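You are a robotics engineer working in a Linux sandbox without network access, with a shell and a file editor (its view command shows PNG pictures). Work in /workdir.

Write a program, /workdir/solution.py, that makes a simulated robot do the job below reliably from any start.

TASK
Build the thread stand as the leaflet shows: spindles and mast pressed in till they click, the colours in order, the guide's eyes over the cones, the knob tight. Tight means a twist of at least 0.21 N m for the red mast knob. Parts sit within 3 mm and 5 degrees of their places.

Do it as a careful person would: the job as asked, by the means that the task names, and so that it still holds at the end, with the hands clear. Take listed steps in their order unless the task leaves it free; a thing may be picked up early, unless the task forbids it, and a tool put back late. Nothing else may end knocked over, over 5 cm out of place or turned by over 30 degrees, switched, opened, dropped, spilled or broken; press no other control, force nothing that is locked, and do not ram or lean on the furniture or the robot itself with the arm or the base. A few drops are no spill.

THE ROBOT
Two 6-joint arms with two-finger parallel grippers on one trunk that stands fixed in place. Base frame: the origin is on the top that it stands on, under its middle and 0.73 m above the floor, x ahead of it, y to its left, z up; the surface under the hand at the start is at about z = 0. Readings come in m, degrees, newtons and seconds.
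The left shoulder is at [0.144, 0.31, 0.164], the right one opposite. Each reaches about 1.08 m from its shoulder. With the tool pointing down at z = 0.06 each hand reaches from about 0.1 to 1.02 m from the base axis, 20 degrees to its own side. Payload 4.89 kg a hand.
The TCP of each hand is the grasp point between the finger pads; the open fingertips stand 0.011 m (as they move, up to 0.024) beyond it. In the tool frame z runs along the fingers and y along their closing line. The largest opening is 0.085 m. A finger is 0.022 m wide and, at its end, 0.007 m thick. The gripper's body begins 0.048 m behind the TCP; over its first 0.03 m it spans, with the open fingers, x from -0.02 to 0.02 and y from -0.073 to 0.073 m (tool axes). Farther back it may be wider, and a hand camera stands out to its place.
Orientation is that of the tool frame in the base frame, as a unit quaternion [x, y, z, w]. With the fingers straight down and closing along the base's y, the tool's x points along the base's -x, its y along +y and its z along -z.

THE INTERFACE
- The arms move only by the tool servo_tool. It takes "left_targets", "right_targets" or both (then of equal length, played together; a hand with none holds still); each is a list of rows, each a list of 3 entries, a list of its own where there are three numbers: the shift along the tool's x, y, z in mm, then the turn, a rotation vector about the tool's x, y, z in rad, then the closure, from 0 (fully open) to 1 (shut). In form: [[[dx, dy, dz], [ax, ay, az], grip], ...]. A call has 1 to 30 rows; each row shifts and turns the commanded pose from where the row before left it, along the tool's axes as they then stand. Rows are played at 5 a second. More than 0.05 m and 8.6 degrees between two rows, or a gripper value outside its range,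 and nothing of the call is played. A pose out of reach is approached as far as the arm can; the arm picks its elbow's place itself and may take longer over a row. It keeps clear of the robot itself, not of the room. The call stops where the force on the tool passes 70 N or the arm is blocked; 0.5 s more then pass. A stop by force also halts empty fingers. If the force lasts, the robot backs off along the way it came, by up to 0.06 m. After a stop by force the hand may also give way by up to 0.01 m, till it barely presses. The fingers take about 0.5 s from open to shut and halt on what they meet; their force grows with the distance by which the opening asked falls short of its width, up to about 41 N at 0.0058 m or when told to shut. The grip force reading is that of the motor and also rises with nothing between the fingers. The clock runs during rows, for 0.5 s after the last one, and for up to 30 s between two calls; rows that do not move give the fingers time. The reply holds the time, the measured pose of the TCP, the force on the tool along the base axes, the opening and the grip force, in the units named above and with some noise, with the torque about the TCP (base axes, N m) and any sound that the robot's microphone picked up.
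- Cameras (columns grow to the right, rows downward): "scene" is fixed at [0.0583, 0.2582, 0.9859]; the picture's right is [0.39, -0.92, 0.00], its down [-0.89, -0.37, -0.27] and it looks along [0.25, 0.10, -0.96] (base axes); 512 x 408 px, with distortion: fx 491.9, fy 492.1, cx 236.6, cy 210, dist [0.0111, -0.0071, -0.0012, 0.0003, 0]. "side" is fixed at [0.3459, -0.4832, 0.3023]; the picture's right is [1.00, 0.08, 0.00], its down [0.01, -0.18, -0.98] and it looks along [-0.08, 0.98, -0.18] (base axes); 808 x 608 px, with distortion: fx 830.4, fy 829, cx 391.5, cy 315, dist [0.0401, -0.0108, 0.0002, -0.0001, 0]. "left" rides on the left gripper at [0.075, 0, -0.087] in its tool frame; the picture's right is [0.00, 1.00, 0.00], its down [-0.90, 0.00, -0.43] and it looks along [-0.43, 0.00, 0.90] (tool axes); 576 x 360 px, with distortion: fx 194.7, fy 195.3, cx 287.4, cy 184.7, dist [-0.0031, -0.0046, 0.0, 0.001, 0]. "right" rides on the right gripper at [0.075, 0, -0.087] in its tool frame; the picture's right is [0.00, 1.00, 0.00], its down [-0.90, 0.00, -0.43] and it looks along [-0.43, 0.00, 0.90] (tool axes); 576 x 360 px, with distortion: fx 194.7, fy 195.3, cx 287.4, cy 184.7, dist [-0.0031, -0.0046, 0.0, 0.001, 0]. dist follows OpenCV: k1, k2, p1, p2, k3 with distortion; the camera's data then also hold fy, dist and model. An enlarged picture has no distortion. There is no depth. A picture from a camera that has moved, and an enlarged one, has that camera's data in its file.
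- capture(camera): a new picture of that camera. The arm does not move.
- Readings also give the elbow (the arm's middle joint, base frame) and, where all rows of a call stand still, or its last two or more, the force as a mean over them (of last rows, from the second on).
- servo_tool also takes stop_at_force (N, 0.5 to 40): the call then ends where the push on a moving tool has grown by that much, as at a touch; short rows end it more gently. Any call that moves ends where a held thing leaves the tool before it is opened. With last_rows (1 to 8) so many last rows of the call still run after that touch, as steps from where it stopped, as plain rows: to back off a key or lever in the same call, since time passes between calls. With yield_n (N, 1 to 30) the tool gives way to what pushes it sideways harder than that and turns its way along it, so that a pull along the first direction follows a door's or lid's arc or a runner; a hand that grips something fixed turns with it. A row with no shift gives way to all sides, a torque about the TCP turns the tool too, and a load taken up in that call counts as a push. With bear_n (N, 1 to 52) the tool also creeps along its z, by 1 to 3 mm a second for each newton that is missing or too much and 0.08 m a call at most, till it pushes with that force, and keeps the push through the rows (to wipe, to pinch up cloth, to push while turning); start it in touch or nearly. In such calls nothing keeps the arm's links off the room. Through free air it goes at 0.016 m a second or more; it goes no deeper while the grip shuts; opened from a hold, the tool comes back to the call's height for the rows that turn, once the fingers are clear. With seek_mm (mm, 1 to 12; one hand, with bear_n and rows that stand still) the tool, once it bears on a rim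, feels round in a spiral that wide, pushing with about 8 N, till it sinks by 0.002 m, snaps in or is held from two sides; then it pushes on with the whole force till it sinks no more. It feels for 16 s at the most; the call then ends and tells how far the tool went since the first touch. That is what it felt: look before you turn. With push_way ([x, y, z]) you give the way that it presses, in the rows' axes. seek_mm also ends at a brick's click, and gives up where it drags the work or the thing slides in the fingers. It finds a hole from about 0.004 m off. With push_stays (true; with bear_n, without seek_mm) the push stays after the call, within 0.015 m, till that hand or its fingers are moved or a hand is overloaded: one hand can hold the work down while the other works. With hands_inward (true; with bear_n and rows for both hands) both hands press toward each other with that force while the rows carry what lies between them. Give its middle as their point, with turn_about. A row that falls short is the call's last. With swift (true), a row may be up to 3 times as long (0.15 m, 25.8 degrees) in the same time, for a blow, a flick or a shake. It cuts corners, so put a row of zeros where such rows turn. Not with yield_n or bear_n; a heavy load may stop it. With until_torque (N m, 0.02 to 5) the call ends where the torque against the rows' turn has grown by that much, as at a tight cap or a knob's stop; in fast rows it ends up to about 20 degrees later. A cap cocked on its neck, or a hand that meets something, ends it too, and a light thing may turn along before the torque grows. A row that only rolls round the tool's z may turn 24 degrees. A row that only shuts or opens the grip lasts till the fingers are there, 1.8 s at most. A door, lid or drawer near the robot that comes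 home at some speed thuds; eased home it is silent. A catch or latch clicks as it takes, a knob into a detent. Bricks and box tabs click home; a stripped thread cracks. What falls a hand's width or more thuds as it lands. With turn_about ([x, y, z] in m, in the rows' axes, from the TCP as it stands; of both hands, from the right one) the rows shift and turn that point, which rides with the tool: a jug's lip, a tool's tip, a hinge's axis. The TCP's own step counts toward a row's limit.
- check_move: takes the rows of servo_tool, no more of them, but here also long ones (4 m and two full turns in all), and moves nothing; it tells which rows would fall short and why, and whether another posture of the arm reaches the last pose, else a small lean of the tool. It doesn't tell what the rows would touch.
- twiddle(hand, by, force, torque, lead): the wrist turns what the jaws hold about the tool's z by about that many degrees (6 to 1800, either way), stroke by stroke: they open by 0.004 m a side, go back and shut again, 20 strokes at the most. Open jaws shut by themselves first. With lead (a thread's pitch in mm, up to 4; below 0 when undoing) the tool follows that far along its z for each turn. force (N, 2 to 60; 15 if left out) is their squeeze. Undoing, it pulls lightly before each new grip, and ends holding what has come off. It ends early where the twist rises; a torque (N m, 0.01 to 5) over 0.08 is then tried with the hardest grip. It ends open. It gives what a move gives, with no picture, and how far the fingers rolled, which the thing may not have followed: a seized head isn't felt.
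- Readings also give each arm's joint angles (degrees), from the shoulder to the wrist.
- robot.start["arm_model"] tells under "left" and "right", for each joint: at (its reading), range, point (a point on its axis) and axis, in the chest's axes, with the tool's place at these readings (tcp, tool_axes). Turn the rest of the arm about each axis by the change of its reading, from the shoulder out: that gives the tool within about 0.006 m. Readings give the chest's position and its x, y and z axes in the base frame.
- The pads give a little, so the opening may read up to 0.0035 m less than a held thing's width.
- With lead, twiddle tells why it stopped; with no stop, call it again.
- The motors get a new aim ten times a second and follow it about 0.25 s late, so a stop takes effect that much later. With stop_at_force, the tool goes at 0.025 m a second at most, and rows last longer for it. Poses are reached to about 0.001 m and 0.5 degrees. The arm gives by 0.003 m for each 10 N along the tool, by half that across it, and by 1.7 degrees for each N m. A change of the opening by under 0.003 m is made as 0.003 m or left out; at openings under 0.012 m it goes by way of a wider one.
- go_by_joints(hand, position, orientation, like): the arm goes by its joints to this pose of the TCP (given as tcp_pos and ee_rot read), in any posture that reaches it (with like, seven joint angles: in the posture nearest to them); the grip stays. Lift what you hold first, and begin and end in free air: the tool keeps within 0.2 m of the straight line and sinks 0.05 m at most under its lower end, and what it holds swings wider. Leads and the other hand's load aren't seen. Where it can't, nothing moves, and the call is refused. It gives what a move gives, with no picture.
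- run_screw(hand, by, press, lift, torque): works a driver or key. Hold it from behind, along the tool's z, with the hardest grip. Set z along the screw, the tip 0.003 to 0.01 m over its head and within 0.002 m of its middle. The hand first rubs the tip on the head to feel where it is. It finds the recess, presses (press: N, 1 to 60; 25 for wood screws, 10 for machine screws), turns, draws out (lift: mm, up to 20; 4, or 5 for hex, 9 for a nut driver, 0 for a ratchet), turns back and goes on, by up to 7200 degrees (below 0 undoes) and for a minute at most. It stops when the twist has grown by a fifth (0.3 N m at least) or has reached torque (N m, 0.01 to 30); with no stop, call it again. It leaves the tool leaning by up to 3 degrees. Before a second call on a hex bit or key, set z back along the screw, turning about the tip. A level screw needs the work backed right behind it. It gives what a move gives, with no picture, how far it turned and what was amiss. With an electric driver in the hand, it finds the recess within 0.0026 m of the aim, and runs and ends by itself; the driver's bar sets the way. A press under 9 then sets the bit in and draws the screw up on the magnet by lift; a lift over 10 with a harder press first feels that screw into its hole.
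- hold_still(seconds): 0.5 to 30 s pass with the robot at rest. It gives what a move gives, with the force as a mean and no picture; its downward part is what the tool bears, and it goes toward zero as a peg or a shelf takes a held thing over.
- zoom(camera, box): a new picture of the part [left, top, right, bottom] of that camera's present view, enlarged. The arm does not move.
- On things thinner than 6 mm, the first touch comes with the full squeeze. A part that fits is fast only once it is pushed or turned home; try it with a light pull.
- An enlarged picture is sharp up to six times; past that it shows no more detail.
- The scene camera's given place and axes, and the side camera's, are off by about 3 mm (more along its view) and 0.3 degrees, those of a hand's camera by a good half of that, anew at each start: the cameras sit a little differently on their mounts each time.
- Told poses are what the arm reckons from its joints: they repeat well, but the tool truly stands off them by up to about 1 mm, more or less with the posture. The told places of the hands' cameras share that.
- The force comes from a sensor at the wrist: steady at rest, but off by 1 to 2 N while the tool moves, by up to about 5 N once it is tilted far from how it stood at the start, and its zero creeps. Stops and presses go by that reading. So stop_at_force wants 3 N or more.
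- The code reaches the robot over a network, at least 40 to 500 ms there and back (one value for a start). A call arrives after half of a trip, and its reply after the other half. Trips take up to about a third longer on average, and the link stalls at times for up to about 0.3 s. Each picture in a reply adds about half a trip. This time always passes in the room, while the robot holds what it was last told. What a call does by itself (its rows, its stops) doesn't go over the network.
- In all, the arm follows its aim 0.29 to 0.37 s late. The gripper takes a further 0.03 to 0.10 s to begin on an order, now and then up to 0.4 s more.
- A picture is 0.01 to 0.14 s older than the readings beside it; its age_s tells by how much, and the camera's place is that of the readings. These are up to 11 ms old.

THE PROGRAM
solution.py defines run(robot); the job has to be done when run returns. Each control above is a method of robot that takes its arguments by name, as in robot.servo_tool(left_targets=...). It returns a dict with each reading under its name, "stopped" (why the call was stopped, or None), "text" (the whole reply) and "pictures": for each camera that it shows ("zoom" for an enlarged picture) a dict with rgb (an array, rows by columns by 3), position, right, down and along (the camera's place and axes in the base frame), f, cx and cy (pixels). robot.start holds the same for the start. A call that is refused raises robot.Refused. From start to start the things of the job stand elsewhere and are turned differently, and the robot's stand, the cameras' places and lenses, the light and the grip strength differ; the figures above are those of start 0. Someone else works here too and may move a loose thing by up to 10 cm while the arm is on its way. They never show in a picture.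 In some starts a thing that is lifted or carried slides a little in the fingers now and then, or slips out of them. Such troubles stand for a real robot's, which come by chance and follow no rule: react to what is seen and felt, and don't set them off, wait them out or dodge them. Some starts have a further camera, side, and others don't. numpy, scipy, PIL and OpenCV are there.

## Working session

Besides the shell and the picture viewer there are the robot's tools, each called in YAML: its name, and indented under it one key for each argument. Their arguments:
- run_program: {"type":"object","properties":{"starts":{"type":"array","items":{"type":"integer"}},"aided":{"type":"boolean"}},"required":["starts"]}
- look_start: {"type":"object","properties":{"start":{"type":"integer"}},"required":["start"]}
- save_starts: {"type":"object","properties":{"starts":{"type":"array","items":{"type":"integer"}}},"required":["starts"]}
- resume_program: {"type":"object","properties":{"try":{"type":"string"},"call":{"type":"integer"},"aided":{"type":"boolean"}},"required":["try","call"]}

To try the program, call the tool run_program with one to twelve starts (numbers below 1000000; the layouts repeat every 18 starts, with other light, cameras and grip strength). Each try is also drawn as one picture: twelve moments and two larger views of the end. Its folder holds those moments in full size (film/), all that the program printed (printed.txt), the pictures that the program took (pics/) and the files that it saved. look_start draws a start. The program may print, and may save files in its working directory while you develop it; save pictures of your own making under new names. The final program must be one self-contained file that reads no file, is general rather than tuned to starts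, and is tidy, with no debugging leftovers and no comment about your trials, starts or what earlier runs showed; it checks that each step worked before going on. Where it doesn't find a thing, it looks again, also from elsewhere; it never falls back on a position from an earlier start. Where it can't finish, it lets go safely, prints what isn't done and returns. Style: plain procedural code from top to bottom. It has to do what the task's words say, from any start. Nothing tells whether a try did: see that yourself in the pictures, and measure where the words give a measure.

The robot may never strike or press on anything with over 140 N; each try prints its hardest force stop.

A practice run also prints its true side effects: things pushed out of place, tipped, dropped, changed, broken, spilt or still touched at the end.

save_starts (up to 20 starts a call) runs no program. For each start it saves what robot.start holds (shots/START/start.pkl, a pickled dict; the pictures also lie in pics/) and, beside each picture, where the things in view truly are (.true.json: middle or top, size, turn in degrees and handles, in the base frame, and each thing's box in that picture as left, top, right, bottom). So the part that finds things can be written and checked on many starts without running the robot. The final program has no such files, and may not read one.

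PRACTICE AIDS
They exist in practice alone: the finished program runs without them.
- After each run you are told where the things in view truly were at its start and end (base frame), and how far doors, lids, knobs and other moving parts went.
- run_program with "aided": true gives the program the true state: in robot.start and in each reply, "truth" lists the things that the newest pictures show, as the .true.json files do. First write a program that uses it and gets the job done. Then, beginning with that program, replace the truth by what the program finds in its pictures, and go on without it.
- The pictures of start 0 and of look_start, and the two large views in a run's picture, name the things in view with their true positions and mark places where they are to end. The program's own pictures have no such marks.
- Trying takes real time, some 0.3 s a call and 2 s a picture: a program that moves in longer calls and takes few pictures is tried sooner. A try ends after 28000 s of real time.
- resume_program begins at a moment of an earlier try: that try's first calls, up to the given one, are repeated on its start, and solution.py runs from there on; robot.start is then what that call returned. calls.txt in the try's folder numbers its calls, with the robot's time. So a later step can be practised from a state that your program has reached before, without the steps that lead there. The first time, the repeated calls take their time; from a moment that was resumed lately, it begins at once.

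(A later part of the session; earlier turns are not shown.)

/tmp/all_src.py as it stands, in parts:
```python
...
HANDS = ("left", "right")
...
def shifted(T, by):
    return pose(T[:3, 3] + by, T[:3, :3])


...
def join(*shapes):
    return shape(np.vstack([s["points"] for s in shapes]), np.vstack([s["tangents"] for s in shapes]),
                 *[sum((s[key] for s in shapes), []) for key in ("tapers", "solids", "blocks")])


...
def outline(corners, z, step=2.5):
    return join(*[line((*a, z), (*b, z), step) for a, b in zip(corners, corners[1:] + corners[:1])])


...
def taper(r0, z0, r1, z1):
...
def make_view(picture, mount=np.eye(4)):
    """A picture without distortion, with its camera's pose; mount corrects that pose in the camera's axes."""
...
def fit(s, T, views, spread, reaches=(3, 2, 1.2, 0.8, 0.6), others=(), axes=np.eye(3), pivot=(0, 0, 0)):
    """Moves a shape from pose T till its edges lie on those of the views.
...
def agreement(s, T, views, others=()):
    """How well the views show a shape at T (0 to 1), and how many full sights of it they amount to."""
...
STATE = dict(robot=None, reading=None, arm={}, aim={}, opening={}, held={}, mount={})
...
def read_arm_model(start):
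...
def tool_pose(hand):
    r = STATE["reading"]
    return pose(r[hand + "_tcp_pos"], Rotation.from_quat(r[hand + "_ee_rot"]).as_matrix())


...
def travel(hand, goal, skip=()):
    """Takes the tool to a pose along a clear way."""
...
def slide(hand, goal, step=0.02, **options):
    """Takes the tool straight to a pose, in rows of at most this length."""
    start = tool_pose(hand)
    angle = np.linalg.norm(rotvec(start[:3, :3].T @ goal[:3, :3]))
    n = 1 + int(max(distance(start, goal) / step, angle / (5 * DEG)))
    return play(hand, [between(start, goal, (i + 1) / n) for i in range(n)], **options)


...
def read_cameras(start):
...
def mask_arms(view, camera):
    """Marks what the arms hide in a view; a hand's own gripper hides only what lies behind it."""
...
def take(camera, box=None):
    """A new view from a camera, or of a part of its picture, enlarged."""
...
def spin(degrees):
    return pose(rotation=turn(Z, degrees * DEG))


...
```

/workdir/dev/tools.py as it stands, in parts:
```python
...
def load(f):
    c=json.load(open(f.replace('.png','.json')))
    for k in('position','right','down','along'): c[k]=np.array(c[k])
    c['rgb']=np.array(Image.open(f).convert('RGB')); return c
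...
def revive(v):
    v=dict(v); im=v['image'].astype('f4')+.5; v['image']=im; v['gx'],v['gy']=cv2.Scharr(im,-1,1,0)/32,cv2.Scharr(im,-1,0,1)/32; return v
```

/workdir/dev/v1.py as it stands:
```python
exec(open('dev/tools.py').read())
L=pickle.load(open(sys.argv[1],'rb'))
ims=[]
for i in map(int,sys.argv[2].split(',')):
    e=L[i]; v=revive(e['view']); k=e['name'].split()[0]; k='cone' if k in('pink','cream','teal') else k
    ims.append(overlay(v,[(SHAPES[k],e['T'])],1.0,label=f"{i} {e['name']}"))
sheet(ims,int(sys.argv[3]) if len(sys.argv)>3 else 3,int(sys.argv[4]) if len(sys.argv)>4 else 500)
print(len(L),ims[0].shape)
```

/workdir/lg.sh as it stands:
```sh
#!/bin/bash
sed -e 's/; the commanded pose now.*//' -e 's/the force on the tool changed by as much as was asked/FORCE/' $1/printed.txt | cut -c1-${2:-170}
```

```bash
cd /workdir; ./lg.sh runs/010_start30 420 | tail -n +2
```

```text
== spindle 1 128 cost 1.91 tilt 30 pick yaw -176 put yaw 106 0.3 s
locate spindle 1 (203.0,443.0,10.0) yaw -101.0 lean 0.0 -> (203.1,443.5,10.0) yaw -101.0 lean 0.0 [0.94 1.  ]
at grasp t22.4 p[0.2115, 0.4439, 0.0952] F[1.6, 0.6, -0.1] M[-0.07, 0.16, 0.05] w0.0299 g0.0 
closed t23.5 p[0.2116, 0.4438, 0.0953] F[1.6, 0.7, 0.1] M[-0.1, 0.15, 0.04] w0.0101 g45.3 
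   weight [1.61, 0.58, -1.33] [-0.06, 0.18, 0.0]
locate base (300.3,254.5,-0.0) yaw -89.1 lean 0.1 -> (300.3,255.1,0.2) yaw -89.1 lean 0.1 [0.86 0.9 ]
inhand [-0.27 -0.02  0.17] [-0.    0.16 -0.  ] [1.   0.75]
   err [ 0.19  0.13 -0.2 ]
bottom z 19.7 t36.1 p[0.2799, 0.1789, 0.105] F[-0.9, 0.6, 1.4] M[-0.25, -0.17, -0.02] w0.0101 g44.9 
opened t37.2 p[0.2799, 0.1789, 0.105] F[-0.8, 0.3, 2.0] M[-0.21, -0.17, -0.03] w0.0295 g0.1 
   T steel spindle [0.278, 0.187, 0.062] -178.0 0 
   T steel spindle [0.252, 0.434, 0.055] -101.0 0 
   T steel spindle [0.301, 0.425, 0.055] -101.0 0 
   T spindle block [0.277, 0.429, 0.017] -101.0 0 
over t43.5 p[0.2777, 0.1874, 0.1369] F[0.2, -0.3, 0.3] M[0.04, 0.01, 0.02] w0.0 g36.0 
touch -0.0 t45.0 p[0.2771, 0.1867, 0.1304] F[0.2, 0.2, 0.3] M[-0.05, 0.02, 0.02] w0.0 g36.1 ['heard: snap', "stopped in row 5 (left hand): FORCE
bear 10 -0.6 t47.0 p[0.2773, 0.1865, 0.1298] F[-2.5, 1.3, 11.7] M[-0.05, 0.04, 0.03] w0.0 g35.1 
bear 20 -0.6 t48.9 p[0.2774, 0.1864, 0.1298] F[-4.8, 2.4, 20.2] M[0.02, 0.11, 0.05] w0.0 g34.7 
bear 30 -0.7 t50.9 p[0.2774, 0.1865, 0.1297] F[-5.3, 2.0, 30.4] M[0.02, 0.15, 0.01] w0.0 g34.8 
bear 40 -0.7 t52.8 p[0.2775, 0.1864, 0.1297] F[-7.6, 3.1, 39.1] M[0.03, 0.19, 0.01] w0.0 g34.6 
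bear 52 -0.8 t54.8 p[0.2776, 0.1864, 0.1296] F[-10.9, 4.7, 52.8] M[0.07, 0.25, 0.02] w0.0 g35.1 
off t55.9 p[0.2767, 0.1873, 0.1416] F[-0.1, 0.2, 0.1] M[-0.04, -0.02, 0.0] w0.0 g36.3 
   T steel spindle [0.278, 0.187, 0.061] -177.0 0 
   T steel spindle [0.252, 0.434, 0.055] -101.0 0 
   T steel spindle [0.301, 0.425, 0.055] -101.0 0 
   T spindle block [0.277, 0.429, 0.017] -101.0 0 
== mast 12 cost 0.04 tilt 0 pick yaw -101 put yaw -89 0.0 s
locate mast (354.0,415.0,10.0) yaw -101.0 lean 0.0 -> (352.8,414.1,10.2) yaw -100.9 lean 0.0 [0.84 0.95]
at grasp t61.6 p[0.3533, 0.4146, 0.2072] F[0.1, 0.2, 0.5] M[-0.04, 0.01, 0.0] w0.0338 g0.0 
closed t63.0 p[0.3532, 0.4145, 0.2073] F[0.0, 0.1, 1.0] M[-0.04, -0.06, 0.01] w0.014 g44.8 
   weight [-0.21, 0.24, -1.05] [-0.05, -0.04, 0.01]
locate base (300.3,255.1,0.2) yaw -89.1 lean 0.1 -> (300.0,254.3,-0.0) yaw -89.1 lean 0.1 [0.88 0.96]
inhand [ 0.3   0.68 -0.44] [-0.11  0.15  0.01] [0.92 0.78]
   err [-0.47 -0.65 -0.12]
bottom z 39.5 t73.8 p[0.3417, 0.2565, 0.2366] F[-0.2, 0.1, -0.8] M[0.0, -0.03, 0.01] w0.014 g44.8 ["stopped in row 4 (left hand): FORCE
bottom z 16.9 t92.8 p[0.3422, 0.2573, 0.214] F[-0.7, 0.2, 8.6] M[0.05, 0.05, 0.0] w0.014 g45.1 ['the left tool went since the first touch: [0.0003, 0.0003, -0.0004]']
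opened t94.8 p[0.3422, 0.2574, 0.2141] F[-0.3, 0.0, 0.7] M[-0.01, -0.05, 0.01] w0.0338 g0.1 
   T thread stand base [0.302, 0.255, 0.021] -89.0 0 
   T square mast [0.342, 0.255, 0.131] -89.0 0 
   T red mast knob [0.419, 0.438, 0.01] -90.0 0 
over t101.5 p[0.3395, 0.2556, 0.2738] F[-0.3, 0.2, 0.8] M[-0.03, -0.06, 0.02] w0.0 g34.2 
touch 0.8 t102.9 p[0.3394, 0.2554, 0.2688] F[-0.1, 0.3, 1.1] M[-0.04, -0.03, 0.02] w0.0 g34.4 ["stopped in row 4 (left hand): FORCE
bear 10 0.7 t104.8 p[0.3407, 0.2556, 0.2687] F[-0.2, -0.1, 10.2] M[0.01, -0.06, 0.02] w0.0 g34.1 
bear 20 -0.5 t106.8 p[0.3397, 0.256, 0.2675] F[-4.4, 0.9, 21.3] M[0.02, 0.08, 0.01] w0.0 g35.0 ['heard: snap']
bear 30 -0.6 t108.8 p[0.3397, 0.256, 0.2674] F[-6.7, 1.1, 31.1] M[0.05, 0.08, 0.01] w0.0 g34.8 
bear 40 -0.6 t110.7 p[0.3405, 0.2557, 0.2674] F[-7.1, 1.2, 38.9] M[0.01, 0.08, 0.01] w0.0 g35.0 
bear 52 -0.6 t112.6 p[0.3404, 0.2556, 0.2674] F[-7.4, 2.8, 53.6] M[0.03, 0.07, -0.01] w0.0 g34.9 
off t113.8 p[0.3396, 0.255, 0.2773] F[0.0, 0.3, 0.0] M[-0.04, -0.02, 0.0] w0.0 g34.7 
   T thread stand base [0.302, 0.255, 0.021] -89.0 0 
   T square mast [0.342, 0.256, 0.13] -89.0 0 
   T red mast knob [0.419, 0.438, 0.01] -90.0 0 
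== guide 1 cost 4.3 tilt 15 pick yaw 176 put yaw -179 0.0 s
locate guide (470.4,251.9,0.0) yaw -94.0 lean 0.0 -> (470.0,251.4,0.4) yaw -93.4 lean 0.0 [0.96 1.  ]
at grasp t118.5 p[0.474, 0.2514, 0.0294] F[0.6, 0.5, 0.4] M[-0.09, 0.03, 0.03] w0.0446 g0.1 
closed t119.9 p[0.4741, 0.2515, 0.0296] F[0.5, 0.3, 0.9] M[-0.08, 0.01, 0.03] w0.0248 g45.5 
   weight [0.56, 0.58, -0.62] [-0.12, 0.03, 0.04]
locate base (300.0,254.3,-0.0) yaw -89.1 lean 0.1 -> (300.8,254.7,0.2) yaw -88.6 lean 0.1 [0.53 0.86]
inhand [ 0.17  0.08 -0.17] [-0.01 -0.13  0.08] [0.96 0.94]
   err [ 0.03  0.31 -0.43]
bottom z 216.5 t132.3 p[0.3447, 0.2563, 0.2457] F[0.6, 0.4, 1.1] M[-0.08, 0.05, 0.04] w0.0248 g44.9 ["stopped in row 9 (left hand): FORCE
opened t133.4 p[0.3447, 0.2563, 0.2457] F[0.6, 0.5, 0.3] M[-0.07, 0.03, 0.04] w0.0446 g0.0 
   T white thread guide [0.311, 0.255, 0.224] -89.0 3 
   T square mast [0.342, 0.256, 0.13] -89.0 0 
   T red mast knob [0.419, 0.438, 0.01] -90.0 0 
== knob 330 cost 3.82 tilt 0 pick yaw 180 put yaw 136 0.2 s
locate knob (419.0,438.0,0.0) yaw -90.0 lean 0.0 -> (418.9,437.8,-0.4) yaw -69.9 lean 0.0 [0.63 1.  ]
at grasp t140.3 p[0.4192, 0.4384, 0.0273] F[-0.3, 0.0, 0.3] M[0.0, -0.06, 0.02] w0.0497 g0.0 
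closed t142.1 p[0.4191, 0.4384, 0.0273] F[-0.2, 0.1, 0.5] M[-0.03, -0.06, 0.02] w0.0288 g44.5 
   weight [-0.14, 0.06, -0.31] [-0.01, -0.05, -0.01]
locate base (300.8,254.7,0.2) yaw -88.6 lean 0.1 -> (301.0,254.1,-0.0) yaw -88.6 lean 0.1 [0.86 0.64]
inhand [ 0.19 -0.2  -0.07] [ 0.   -1.04 -0.  ] [0.62 0.8 ]
   err [-0.09  0.29  0.42]
bottom z 239.6 t153.3 p[0.3417, 0.2552, 0.2673] F[0.8, -0.4, 1.1] M[-0.05, -0.09, 0.01] w0.0288 g44.8 ["stopped in row 5 (left hand): FORCE
   T red mast knob [0.342, 0.256, 0.25] -156.0 0 
bottom z 239.0 t181.9 p[0.3413, 0.2558, 0.2667] F[-0.1, 0.1, 0.1] M[0.0, -0.02, -0.01] w0.0436 g0.1 ['fingers rolled: 360.0', 'strokes: 4']
   T thread stand base [0.302, 0.255, 0.021] -89.0 0 
   T white thread guide [0.311, 0.255, 0.224] -89.0 3 
   T red mast knob [0.342, 0.256, 0.249] -156.0 0 
bottom z 237.3 t235.2 p[0.3408, 0.2556, 0.265] F[-0.2, 0.1, -0.1] M[-0.03, -0.04, 0.01] w0.0436 g0.1 ['fingers rolled: 720.0', 'strokes: 6']
   T thread stand base [0.302, 0.255, 0.021] -89.0 0 
   T white thread guide [0.311, 0.255, 0.224] -89.0 3 
   T red mast knob [0.342, 0.256, 0.247] -155.0 0 
bottom z 235.3 t302.2 p[0.3413, 0.2552, 0.263] F[-0.3, 0.0, 0.2] M[-0.01, -0.08, 0.02] w0.0439 g0.0 ['fingers rolled: 1010.0', 'strokes: 7']
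   T thread stand base [0.302, 0.255, 0.021] -89.0 0 
   T white thread guide [0.312, 0.255, 0.225] -89.0 1 
   T red mast knob [0.342, 0.256, 0.244] -86.0 0 
bottom z 235.1 t325.0 p[0.3414, 0.2556, 0.2628] F[-0.1, 0.2, 0.3] M[-0.03, -0.03, 0.0] w0.0439 g0.1 ['fingers rolled: 80.0', 'strokes: 3', 'stopped: the twist at the wrist rose to the torque asked for']
   T thread stand base [0.302, 0.255, 0.021] -89.0 0 
   T white thread guide [0.312, 0.255, 0.225] -89.0 0 
   T red mast knob [0.342, 0.256, 0.244] -172.0 0 
```

```bash
cd /workdir
tail -8 runs/010_start30/calls.txt; cat > solution.py <<'E'
import numpy as np
def run(robot):
    print(list(robot.start.keys()))
    def rep(r,tag):
        print(tag,r['t'],r['left_ee_rot'],'M',r['left_wrist_torque'],'F',r['left_ft_force'],r['left_width'],r['left_joint angles'][6],[l for l in r['text'].split('\n') if not l.startswith(('t:','left_','right_','chest'))])
    def tr():
        r=robot.capture(camera='left'); print('    ',[(t['name'],t['centre'],t['yaw']) for t in r['truth'] if 'knob' in t['name'] or 'base' in t['name']])
    rep(robot.servo_tool(left_targets=[[[0,0,0],[0,0,0],1]]*3),'shut'); tr()
    for i in range(30):
        r=robot.servo_tool(left_targets=[[[0,0,0],[0,0,np.radians(1.5 if i<6 else 5)],1]]+[[[0,0,0],[0,0,0],1]]*2); rep(r,i)
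        if i%3==2: tr()
        if 'heard' in r['text']: break
E
```

```text
96 181.9 s twiddle
97 182.0 s capture
98 235.2 s twiddle
99 235.3 s capture
100 302.2 s twiddle
101 302.4 s capture
102 325.0 s twiddle
103 325.1 s capture
```

resume_program:
  try: "010_start30"
  call: 103
  aided: true

```text
start 30: the program ran to its end; ended at 369 s after 42 calls; force stops 0; side effects: ts knob is still touched; picture: runs/011_start30/film.png
truly, at the start (base frame, m): thread stand base middle [0.301, 0.255, 0.021], turned -89.0 degrees; black cone holder middle [0.178, 0.261, 0.018], turned -1.0 degrees; pink thread cone middle [0.432, -0.027, 0.054], turned -40.0 degrees; black cone holder middle [0.457, 0.108, 0.018], turned 59.0 degrees; cream thread cone middle [0.327, -0.003, 0.054], turned -59.0 degrees; black cone holder middle [0.173, 0.03, 0.018], turned -102.0 degrees; teal thread cone middle [0.149, 0.142, 0.054], turned 52.0 degrees; white thread guide middle [0.441, 0.254, 0.009], turned -94.0 degrees; steel spindle middle [0.203, 0.443, 0.055], turned -101.0 degrees; steel spindle middle [0.252, 0.434, 0.055], turned -101.0 degrees; steel spindle middle [0.301, 0.425, 0.055], turned -101.0 degrees; square mast middle [0.354, 0.415, 0.124], turned -101.0 degrees; red mast knob middle [0.419, 0.438, 0.01], turned -90.0 degrees; spindle block middle [0.277, 0.429, 0.017], turned -101.0 degrees; thread stand leaflet middle [0.612, 0.238, 0.133], turned -90.0 degrees; red drum middle [0.425, -0.15, 0.026], turned -90.0 degrees
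truly, at the end (base frame, m): thread stand base middle [0.301, 0.264, 0.021], turned -103.0 degrees; black cone holder middle [0.178, 0.261, 0.018], turned -1.0 degrees; pink thread cone middle [0.432, -0.027, 0.054], turned -40.0 degrees; black cone holder middle [0.457, 0.108, 0.018], turned 59.0 degrees; cream thread cone middle [0.327, -0.003, 0.054], turned -59.0 degrees; black cone holder middle [0.173, 0.03, 0.018], turned -102.0 degrees; teal thread cone middle [0.149, 0.142, 0.054], turned 52.0 degrees; white thread guide middle [0.31, 0.262, 0.225], turned -103.0 degrees; steel spindle middle [0.262, 0.203, 0.061], turned 169.0 degrees; steel spindle middle [0.252, 0.434, 0.055], turned -101.0 degrees; steel spindle middle [0.301, 0.425, 0.055], turned -101.0 degrees; square mast middle [0.339, 0.255, 0.13], turned -103.0 degrees; red mast knob middle [0.339, 0.255, 0.244], turned 119.0 degrees; spindle block middle [0.277, 0.429, 0.017], turned -101.0 degrees; thread stand leaflet middle [0.612, 0.238, 0.133], turned -90.0 degrees; blue tape roll middle [0.29, -0.15, 0.024], turned -90.0 degrees
0.244], 137.0)]
18 353.8 [0.91, 0.415, 0.0, 0.002] M [-0.1, -0.05, 0.5] F [0.4, 0.2, 0.4] 0.031 -125.3 ["left joints allow a turn about the tool's z of: [50.0, -300.0]"]
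19 355.1 [0.927, 0.375, 0.0, 0.003] M [0.06, 0.15, 0.38] F [-0.3, 0.3, 1.8] 0.031 -130.3 ["left joints allow a turn about the tool's z of: [40.0, -300.0]"]
20 356.4 [0.944, 0.331, 0.0, 0.003] M [0.03, -0.05, 0.31] F [0.1, -0.1, 0.6] 0.031 -135.6 ["left joints allow a turn about the tool's z of: [40.0, -310.0]"]
     [('thread stand base', [0.302, 0.255, 0.021], -89.0), ('red mast knob', [0.342, 0.255, 0.244], 136.0)]
21 357.9 [0.957, 0.289, 0.0, 0.003] M [-0.06, -0.15, 0.15] F [0.6, -0.6, 0.0] 0.0302 -140.7 ["left joints allow a turn about the tool's z of: [30.0, -310.0]"]
22 359.3 [0.97, 0.243, 0.003, 0.002] M [-0.04, -0.16, -0.05] F [2.7, -2.5, 0.5] 0.0295 -146.1 ["left joints allow a turn about the tool's z of: [30.0, -320.0]"]
23 360.7 [0.978, 0.208, 0.003, 0.002] M [0.0, 0.03, 0.38] F [0.3, -0.6, 0.9] 0.0288 -150.1 ["left joints allow a turn about the tool's z of: [20.0, -320.0]"]
     [('thread stand base', [0.302, 0.255, 0.021], -89.0), ('red mast knob', [0.342, 0.256, 0.244], 136.0)]
24 362.2 [0.985, 0.17, 0.002, 0.002] M [-0.03, -0.02, 0.71] F [-0.3, -3.0, 0.2] 0.0288 -154.5 ["left joints allow a turn about the tool's z of: [20.0, -330.0]"]
25 363.5 [0.993, 0.121, 0.001, 0.003] M [0.02, 0.06, 0.42] F [-4.0, -2.5, 1.5] 0.0292 -160.3 ["left joints allow a turn about the tool's z of: [10.0, -330.0]"]
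26 364.9 [0.997, 0.075, -0.002, 0.002] M [-0.01, -0.04, 0.28] F [-3.8, -0.1, 1.3] 0.0292 -165.6 ["left joints allow a turn about the tool's z of: [10.0, -340.0]"]
     [('thread stand base', [0.3, 0.262, 0.021], -99.0), ('red mast knob', [0.339, 0.255, 0.244], 124.0)]
27 366.4 [0.999, 0.036, 0.0, 0.003] M [-0.28, 0.05, 0.51] F [-2.0, -2.8, 0.7] 0.0292 -170.2 ["left joints allow a turn about the tool's z of: [0.0, -340.0]"]
28 367.9 [1.0, -0.005, 0.002, 0.002] M [-0.27, 0.11, 0.66] F [0.1, 1.7, 0.5] 0.0299 -174.6 ["left joints allow a turn about the tool's z of: [0.0, -350.0]"]
29 368.8 [1.0, -0.008, 0.002, 0.003] M [-0.18, 0.06, 0.43] F [0.0, 1.6, 0.4] 0.0299 -175.0 ['left hand out of reach, approached as far as the arm can: row 1 (row 1: joint 6 at its end (1 is at the shoulder); short by 0.001 m and 5.0 degrees)', "left joints allow a turn about the tool's z of: [0.0, -350.0]"]
     [('thread stand base', [0.301, 0.264, 0.021], -103.0), ('red mast knob', [0.339, 0.255, 0.244], 119.0)]
```

```bash
cd /workdir; ./lg.sh runs/011* 200 | head -50; python3 dev/v1.py runs/010_start30/log.pkl 12,13,14,15,17,19 3 500
```

```text
['stopped', 'text', 't', 'left_tcp_pos', 'left_ee_rot', 'left_ft_force', 'left_wrist_torque', 'left_width', 'left_grasp_force', 'left_joint angles', 'left_elbow', 'right_tcp_pos', 'right_ee_rot', 'rig
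shut 326.7 [0.485, 0.875, 0.001, 0.002] M [-0.03, -0.03, -0.05] F [-0.2, -0.1, 1.0] 0.0288 -52.0 ["left joints allow a turn about the tool's z of: [120.0, -220.0]"]
     [('thread stand base', [0.302, 0.255, 0.021], -89.0), ('red mast knob', [0.342, 0.256, 0.244], -172.0)]
0 328.2 [0.492, 0.87, 0.0, 0.002] M [0.03, 0.0, 0.29] F [-0.5, 0.1, 1.1] 0.0288 -53.0 ["left joints allow a turn about the tool's z of: [120.0, -220.0]"]
1 329.6 [0.501, 0.866, 0.0, 0.002] M [0.01, -0.04, 0.33] F [-0.3, -0.2, 0.0] 0.0288 -54.2 ["left joints allow a turn about the tool's z of: [120.0, -230.0]"]
2 330.9 [0.512, 0.859, 0.0, 0.002] M [-0.01, -0.11, 0.34] F [0.0, -0.3, 0.5] 0.0288 -55.7 ["left joints allow a turn about the tool's z of: [110.0, -230.0]"]
     [('thread stand base', [0.302, 0.255, 0.021], -89.0), ('red mast knob', [0.342, 0.256, 0.244], -175.0)]
3 332.6 [0.524, 0.852, 0.0, 0.002] M [0.01, -0.07, 0.39] F [0.0, -0.4, 0.1] 0.0288 -57.3 ["left joints allow a turn about the tool's z of: [110.0, -230.0]"]
4 334.0 [0.534, 0.845, -0.001, 0.003] M [0.02, -0.01, 0.39] F [-0.3, -0.6, 0.4] 0.0288 -58.8 ["left joints allow a turn about the tool's z of: [110.0, -230.0]"]
5 335.4 [0.545, 0.838, -0.001, 0.003] M [0.07, -0.1, 0.38] F [-0.4, -0.5, 0.3] 0.0288 -60.3 ["left joints allow a turn about the tool's z of: [110.0, -230.0]"]
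     [('thread stand base', [0.302, 0.255, 0.021], -89.0), ('red mast knob', [0.342, 0.256, 0.244], -179.0)]
6 336.9 [0.581, 0.814, -0.001, 0.003] M [0.01, -0.03, 0.44] F [-0.7, -0.6, 0.8] 0.0288 -65.3 ["left joints allow a turn about the tool's z of: [110.0, -240.0]"]
7 338.2 [0.615, 0.788, -0.001, 0.003] M [-0.04, 0.07, 0.6] F [0.0, -0.9, 0.9] 0.0284 -70.2 ["left joints allow a turn about the tool's z of: [100.0, -240.0]"]
8 339.6 [0.649, 0.761, -0.001, 0.002] M [0.09, 0.05, 0.63] F [0.3, -0.3, 0.3] 0.0288 -75.2 ["left joints allow a turn about the tool's z of: [100.0, -250.0]"]
     [('thread stand base', [0.302, 0.255, 0.021], -89.0), ('red mast knob', [0.342, 0.256, 0.244], 167.0)]
9 341.1 [0.68, 0.733, -0.002, 0.003] M [-0.08, 0.09, 0.55] F [-0.1, -0.6, 0.8] 0.0288 -80.0 ["left joints allow a turn about the tool's z of: [90.0, -250.0]"]
10 342.4 [0.712, 0.703, 0.0, 0.001] M [-0.03, -0.04, 0.74] F [0.1, -0.7, 0.1] 0.0288 -84.8 ["left joints allow a turn about the tool's z of: [90.0, -260.0]"]
11 343.8 [0.74, 0.673, -0.001, 0.001] M [-0.01, 0.06, 0.64] F [-0.1, -0.4, 0.9] 0.0288 -89.6 ["left joints allow a turn about the tool's z of: [80.0, -260.0]"]
     [('thread stand base', [0.302, 0.255, 0.021], -89.0), ('red mast knob', [0.342, 0.256, 0.244], 153.0)]
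12 345.3 [0.768, 0.64, -0.001, 0.0] M [0.04, -0.06, 0.72] F [-0.2, -0.9, 0.2] 0.0288 -94.6 ["left joints allow a turn about the tool's z of: [80.0, -270.0]"]
13 346.6 [0.796, 0.606, -0.001, 0.0] M [0.02, 0.12, 0.77] F [0.0, -0.5, 1.2] 0.0288 -99.6 ["left joints allow a turn about the tool's z of: [70.0, -270.0]"]
14 348.0 [0.821, 0.571, -0.001, 0.001] M [0.0, 0.08, 0.95] F [0.7, -1.2, 0.5] 0.0292 -104.5 ["left joints allow a turn about the tool's z of: [70.0, -280.0]"]
     [('thread stand base', [0.302, 0.255, 0.021], -89.0), ('red mast knob', [0.342, 0.256, 0.244], 140.0)]
15 349.5 [0.847, 0.532, -0.001, 0.0] M [-0.1, -0.1, 0.73] F [2.2, 2.0, 0.3] 0.0295 -109.9 ["left joints allow a turn about the tool's z of: [60.0, -280.0]"]
16 350.8 [0.869, 0.495, 0.0, 0.001] M [-0.1, -0.05, 0.53] F [0.2, -2.0, 0.2] 0.0302 -114.9 ["left joints allow a turn about the tool's z of: [60.0, -290.0]"]
17 352.2 [0.891, 0.454, 0.0, 0.001] M [-0.12, -0.17, 0.48] F [1.1, -0.3, 0.5] 0.031 -120.2 ["left joints allow a turn about the tool's z of: [50.0, -290.0]"]
     [('thread stand base', [0.302, 0.255, 0.021], -89.0), ('red mast knob', [0.342, 0.255, 0.244], 137.0)]
18 353.8 [0.91, 0.415, 0.0, 0.002] M [-0.1, -0.05, 0.5] F [0.4, 0.2, 0.4] 0.031 -125.3 ["left joints allow a turn about the tool's z of: [50.0, -300.0]"]
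19 355.1 [0.927, 0.375, 0.0, 0.003] M [0.06, 0.15, 0.38] F [-0.3, 0.3, 1.8] 0.031 -130.3 ["left joints allow a turn about the tool's z of: [40.0, -300.0]"]
20 356.4 [0.944, 0.331, 0.0, 0.003] M [0.03, -0.05, 0.31] F [0.1, -0.1, 0.6] 0.031 -135.6 ["left joints allow a turn about the tool's z of: [40.0, -310.0]"]
     [('thread stand base', [0.302, 0.255, 0.021], -89.0), ('red mast knob', [0.342, 0.255, 0.244], 136.0)]
21 357.9 [0.957, 0.289, 0.0, 0.003] M [-0.06, -0.15, 0.15] F [0.6, -0.6, 0.0] 0.0302 -140.7 ["left joints allow a turn about the tool's z of: [30.0, -310.0]"]
22 359.3 [0.97, 0.243, 0.003, 0.002] M [-0.04, -0.16, -0.05] F [2.7, -2.5, 0.5] 0.0295 -146.1 ["left joints allow a turn about the tool's z of: [30.0, -320.0]"]
23 360.7 [0.978, 0.208, 0.003, 0.002] M [0.0, 0.03, 0.38] F [0.3, -0.6, 0.9] 0.0288 -150.1 ["left joints allow a turn about the tool's z of: [20.0, -320.0]"]
     [('thread stand base', [0.302, 0.255, 0.021], -89.0), ('red mast knob', [0.342, 0.256, 0.244], 136.0)]
24 362.2 [0.985, 0.17, 0.002, 0.002] M [-0.03, -0.02, 0.71] F [-0.3, -3.0, 0.2] 0.0288 -154.5 ["left joints allow a turn about the tool's z of: [20.0, -330.0]"]
25 363.5 [0.993, 0.121, 0.001, 0.003] M [0.02, 0.06, 0.42] F [-4.0, -2.5, 1.5] 0.0292 -160.3 ["left joints allow a turn about the tool's z of: [10.0, -330.0]"]
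26 364.9 [0.997, 0.075, -0.002, 0.002] M [-0.01, -0.04, 0.28] F [-3.8, -0.1, 1.3] 0.0292 -165.6 ["left joints allow a turn about the tool's z of: [10.0, -340.0]"]
     [('thread stand base', [0.3, 0.262, 0.021], -99.0), ('red mast knob', [0.339, 0.255, 0.244], 124.0)]
27 366.4 [0.999, 0.036, 0.0, 0.003] M [-0.28, 0.05, 0.51] F [-2.0, -2.8, 0.7] 0.0292 -170.2 ["left joints allow a turn about the tool's z of: [0.0, -340.0]"]
28 367.9 [1.0, -0.005, 0.002, 0.002] M [-0.27, 0.11, 0.66] F [0.1, 1.7, 0.5] 0.0299 -174.6 ["left joints allow a turn about the tool's z of: [0.0, -350.0]"]
29 368.8 [1.0, -0.008, 0.002, 0.003] M [-0.18, 0.06, 0.43] F [0.0, 1.6, 0.4] 0.0299 -175.0 ['left hand out of reach, approached as far as the arm can: row 1 (row 1: joint 6 at its end (1 is at the sho
     [('thread stand base', [0.301, 0.264, 0.021], -103.0), ('red mast knob', [0.339, 0.255, 0.244], 119.0)]
20 (358, 576, 3)
```

View /workdir/v/a.png

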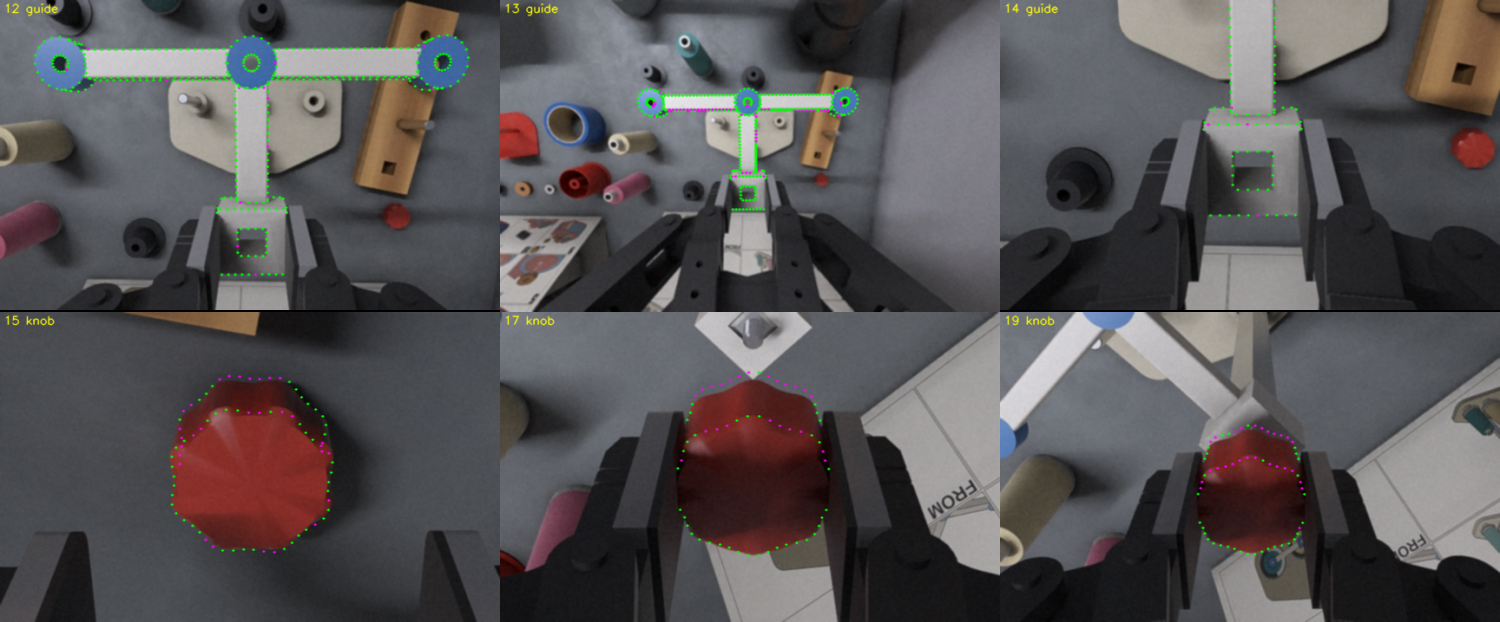

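```bash
cd /workdir
cat > dev/knob.py <<'E'
exec(open('dev/tools.py').read())
L=pickle.load(open('runs/010_start30/log.pkl','rb'))
def knob(r,a,z0,z1,rb):
    lob=lambda r:[tuple((r+a*np.cos(8*t))*np.array([np.cos(t),np.sin(t)])) for t in np.arange(48)*np.pi/24]
    return join(outline(lob(r),z1),outline(lob(rb),z0),dict(taper(13.9,0,13.9,z1-.5),tapers=[],blocks=[]))
res=[]
vs=[(revive(L[i]['view']),L[i]['T']) for i in (15,17,19)]
for r in (14.4,14.7,15):
  for a in (.6,.85):
    for z0 in (1,3,5):
      for z1 in (18,19.5):
        s=knob(r,a,z0,z1,r); sc=[agreement(s,fit(s,T,[v],(2,2,.3,.1,.1,8)),[v])[0] for v,T in vs]; res.append((np.mean(sc).round(2),r,a,z0,z1,np.round(sc,2).tolist()))
for x in sorted(res)[::-1][:6]: print(x)
E
python3 dev/knob.py
cat > dev/x7.py <<'E'
def slim(v): return {a:(v[a].astype('u1') if a=='image' else v[a]) for a in v if a not in('gx','gy')}
def run(robot):
    STATE.update(robot=robot,reading=robot.start); read_arm_model(robot.start); read_cameras(robot.start)
    for h in HANDS: STATE['opening'][h]=.085
    views=[]
    for c,p in robot.start['pictures'].items():
        v=make_view(p); mask_arms(v,c); views.append(dict(slim(v),name=c,tool=tool_pose(c) if c in HANDS else None))
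    for h in HANDS:
        T=tool_pose(h); T=shifted(T,Z*max(.34-T[2,3],0)); slide(h,T,.035)
        for roll in (115,-115,0):
            travel(h,T@spin(roll)); views.append(dict(slim(take(h)),name=h,tool=tool_pose(h)))
    pickle.dump(views,open('log.pkl','wb'))
E
cat src/*.py dev/aid.py dev/x7.py > solution.py
```

```text
(np.float64(0.82), 15, 0.85, 5, 19.5, [0.86, 0.84, 0.76])
(np.float64(0.8), 15, 0.6, 5, 19.5, [0.81, 0.85, 0.73])
(np.float64(0.77), 14.7, 0.6, 3, 19.5, [0.79, 0.76, 0.78])
(np.float64(0.75), 15, 0.6, 3, 18, [0.76, 0.75, 0.72])
(np.float64(0.75), 15, 0.6, 1, 18, [0.76, 0.72, 0.77])
(np.float64(0.74), 14.7, 0.6, 1, 18, [0.81, 0.7, 0.71])
```

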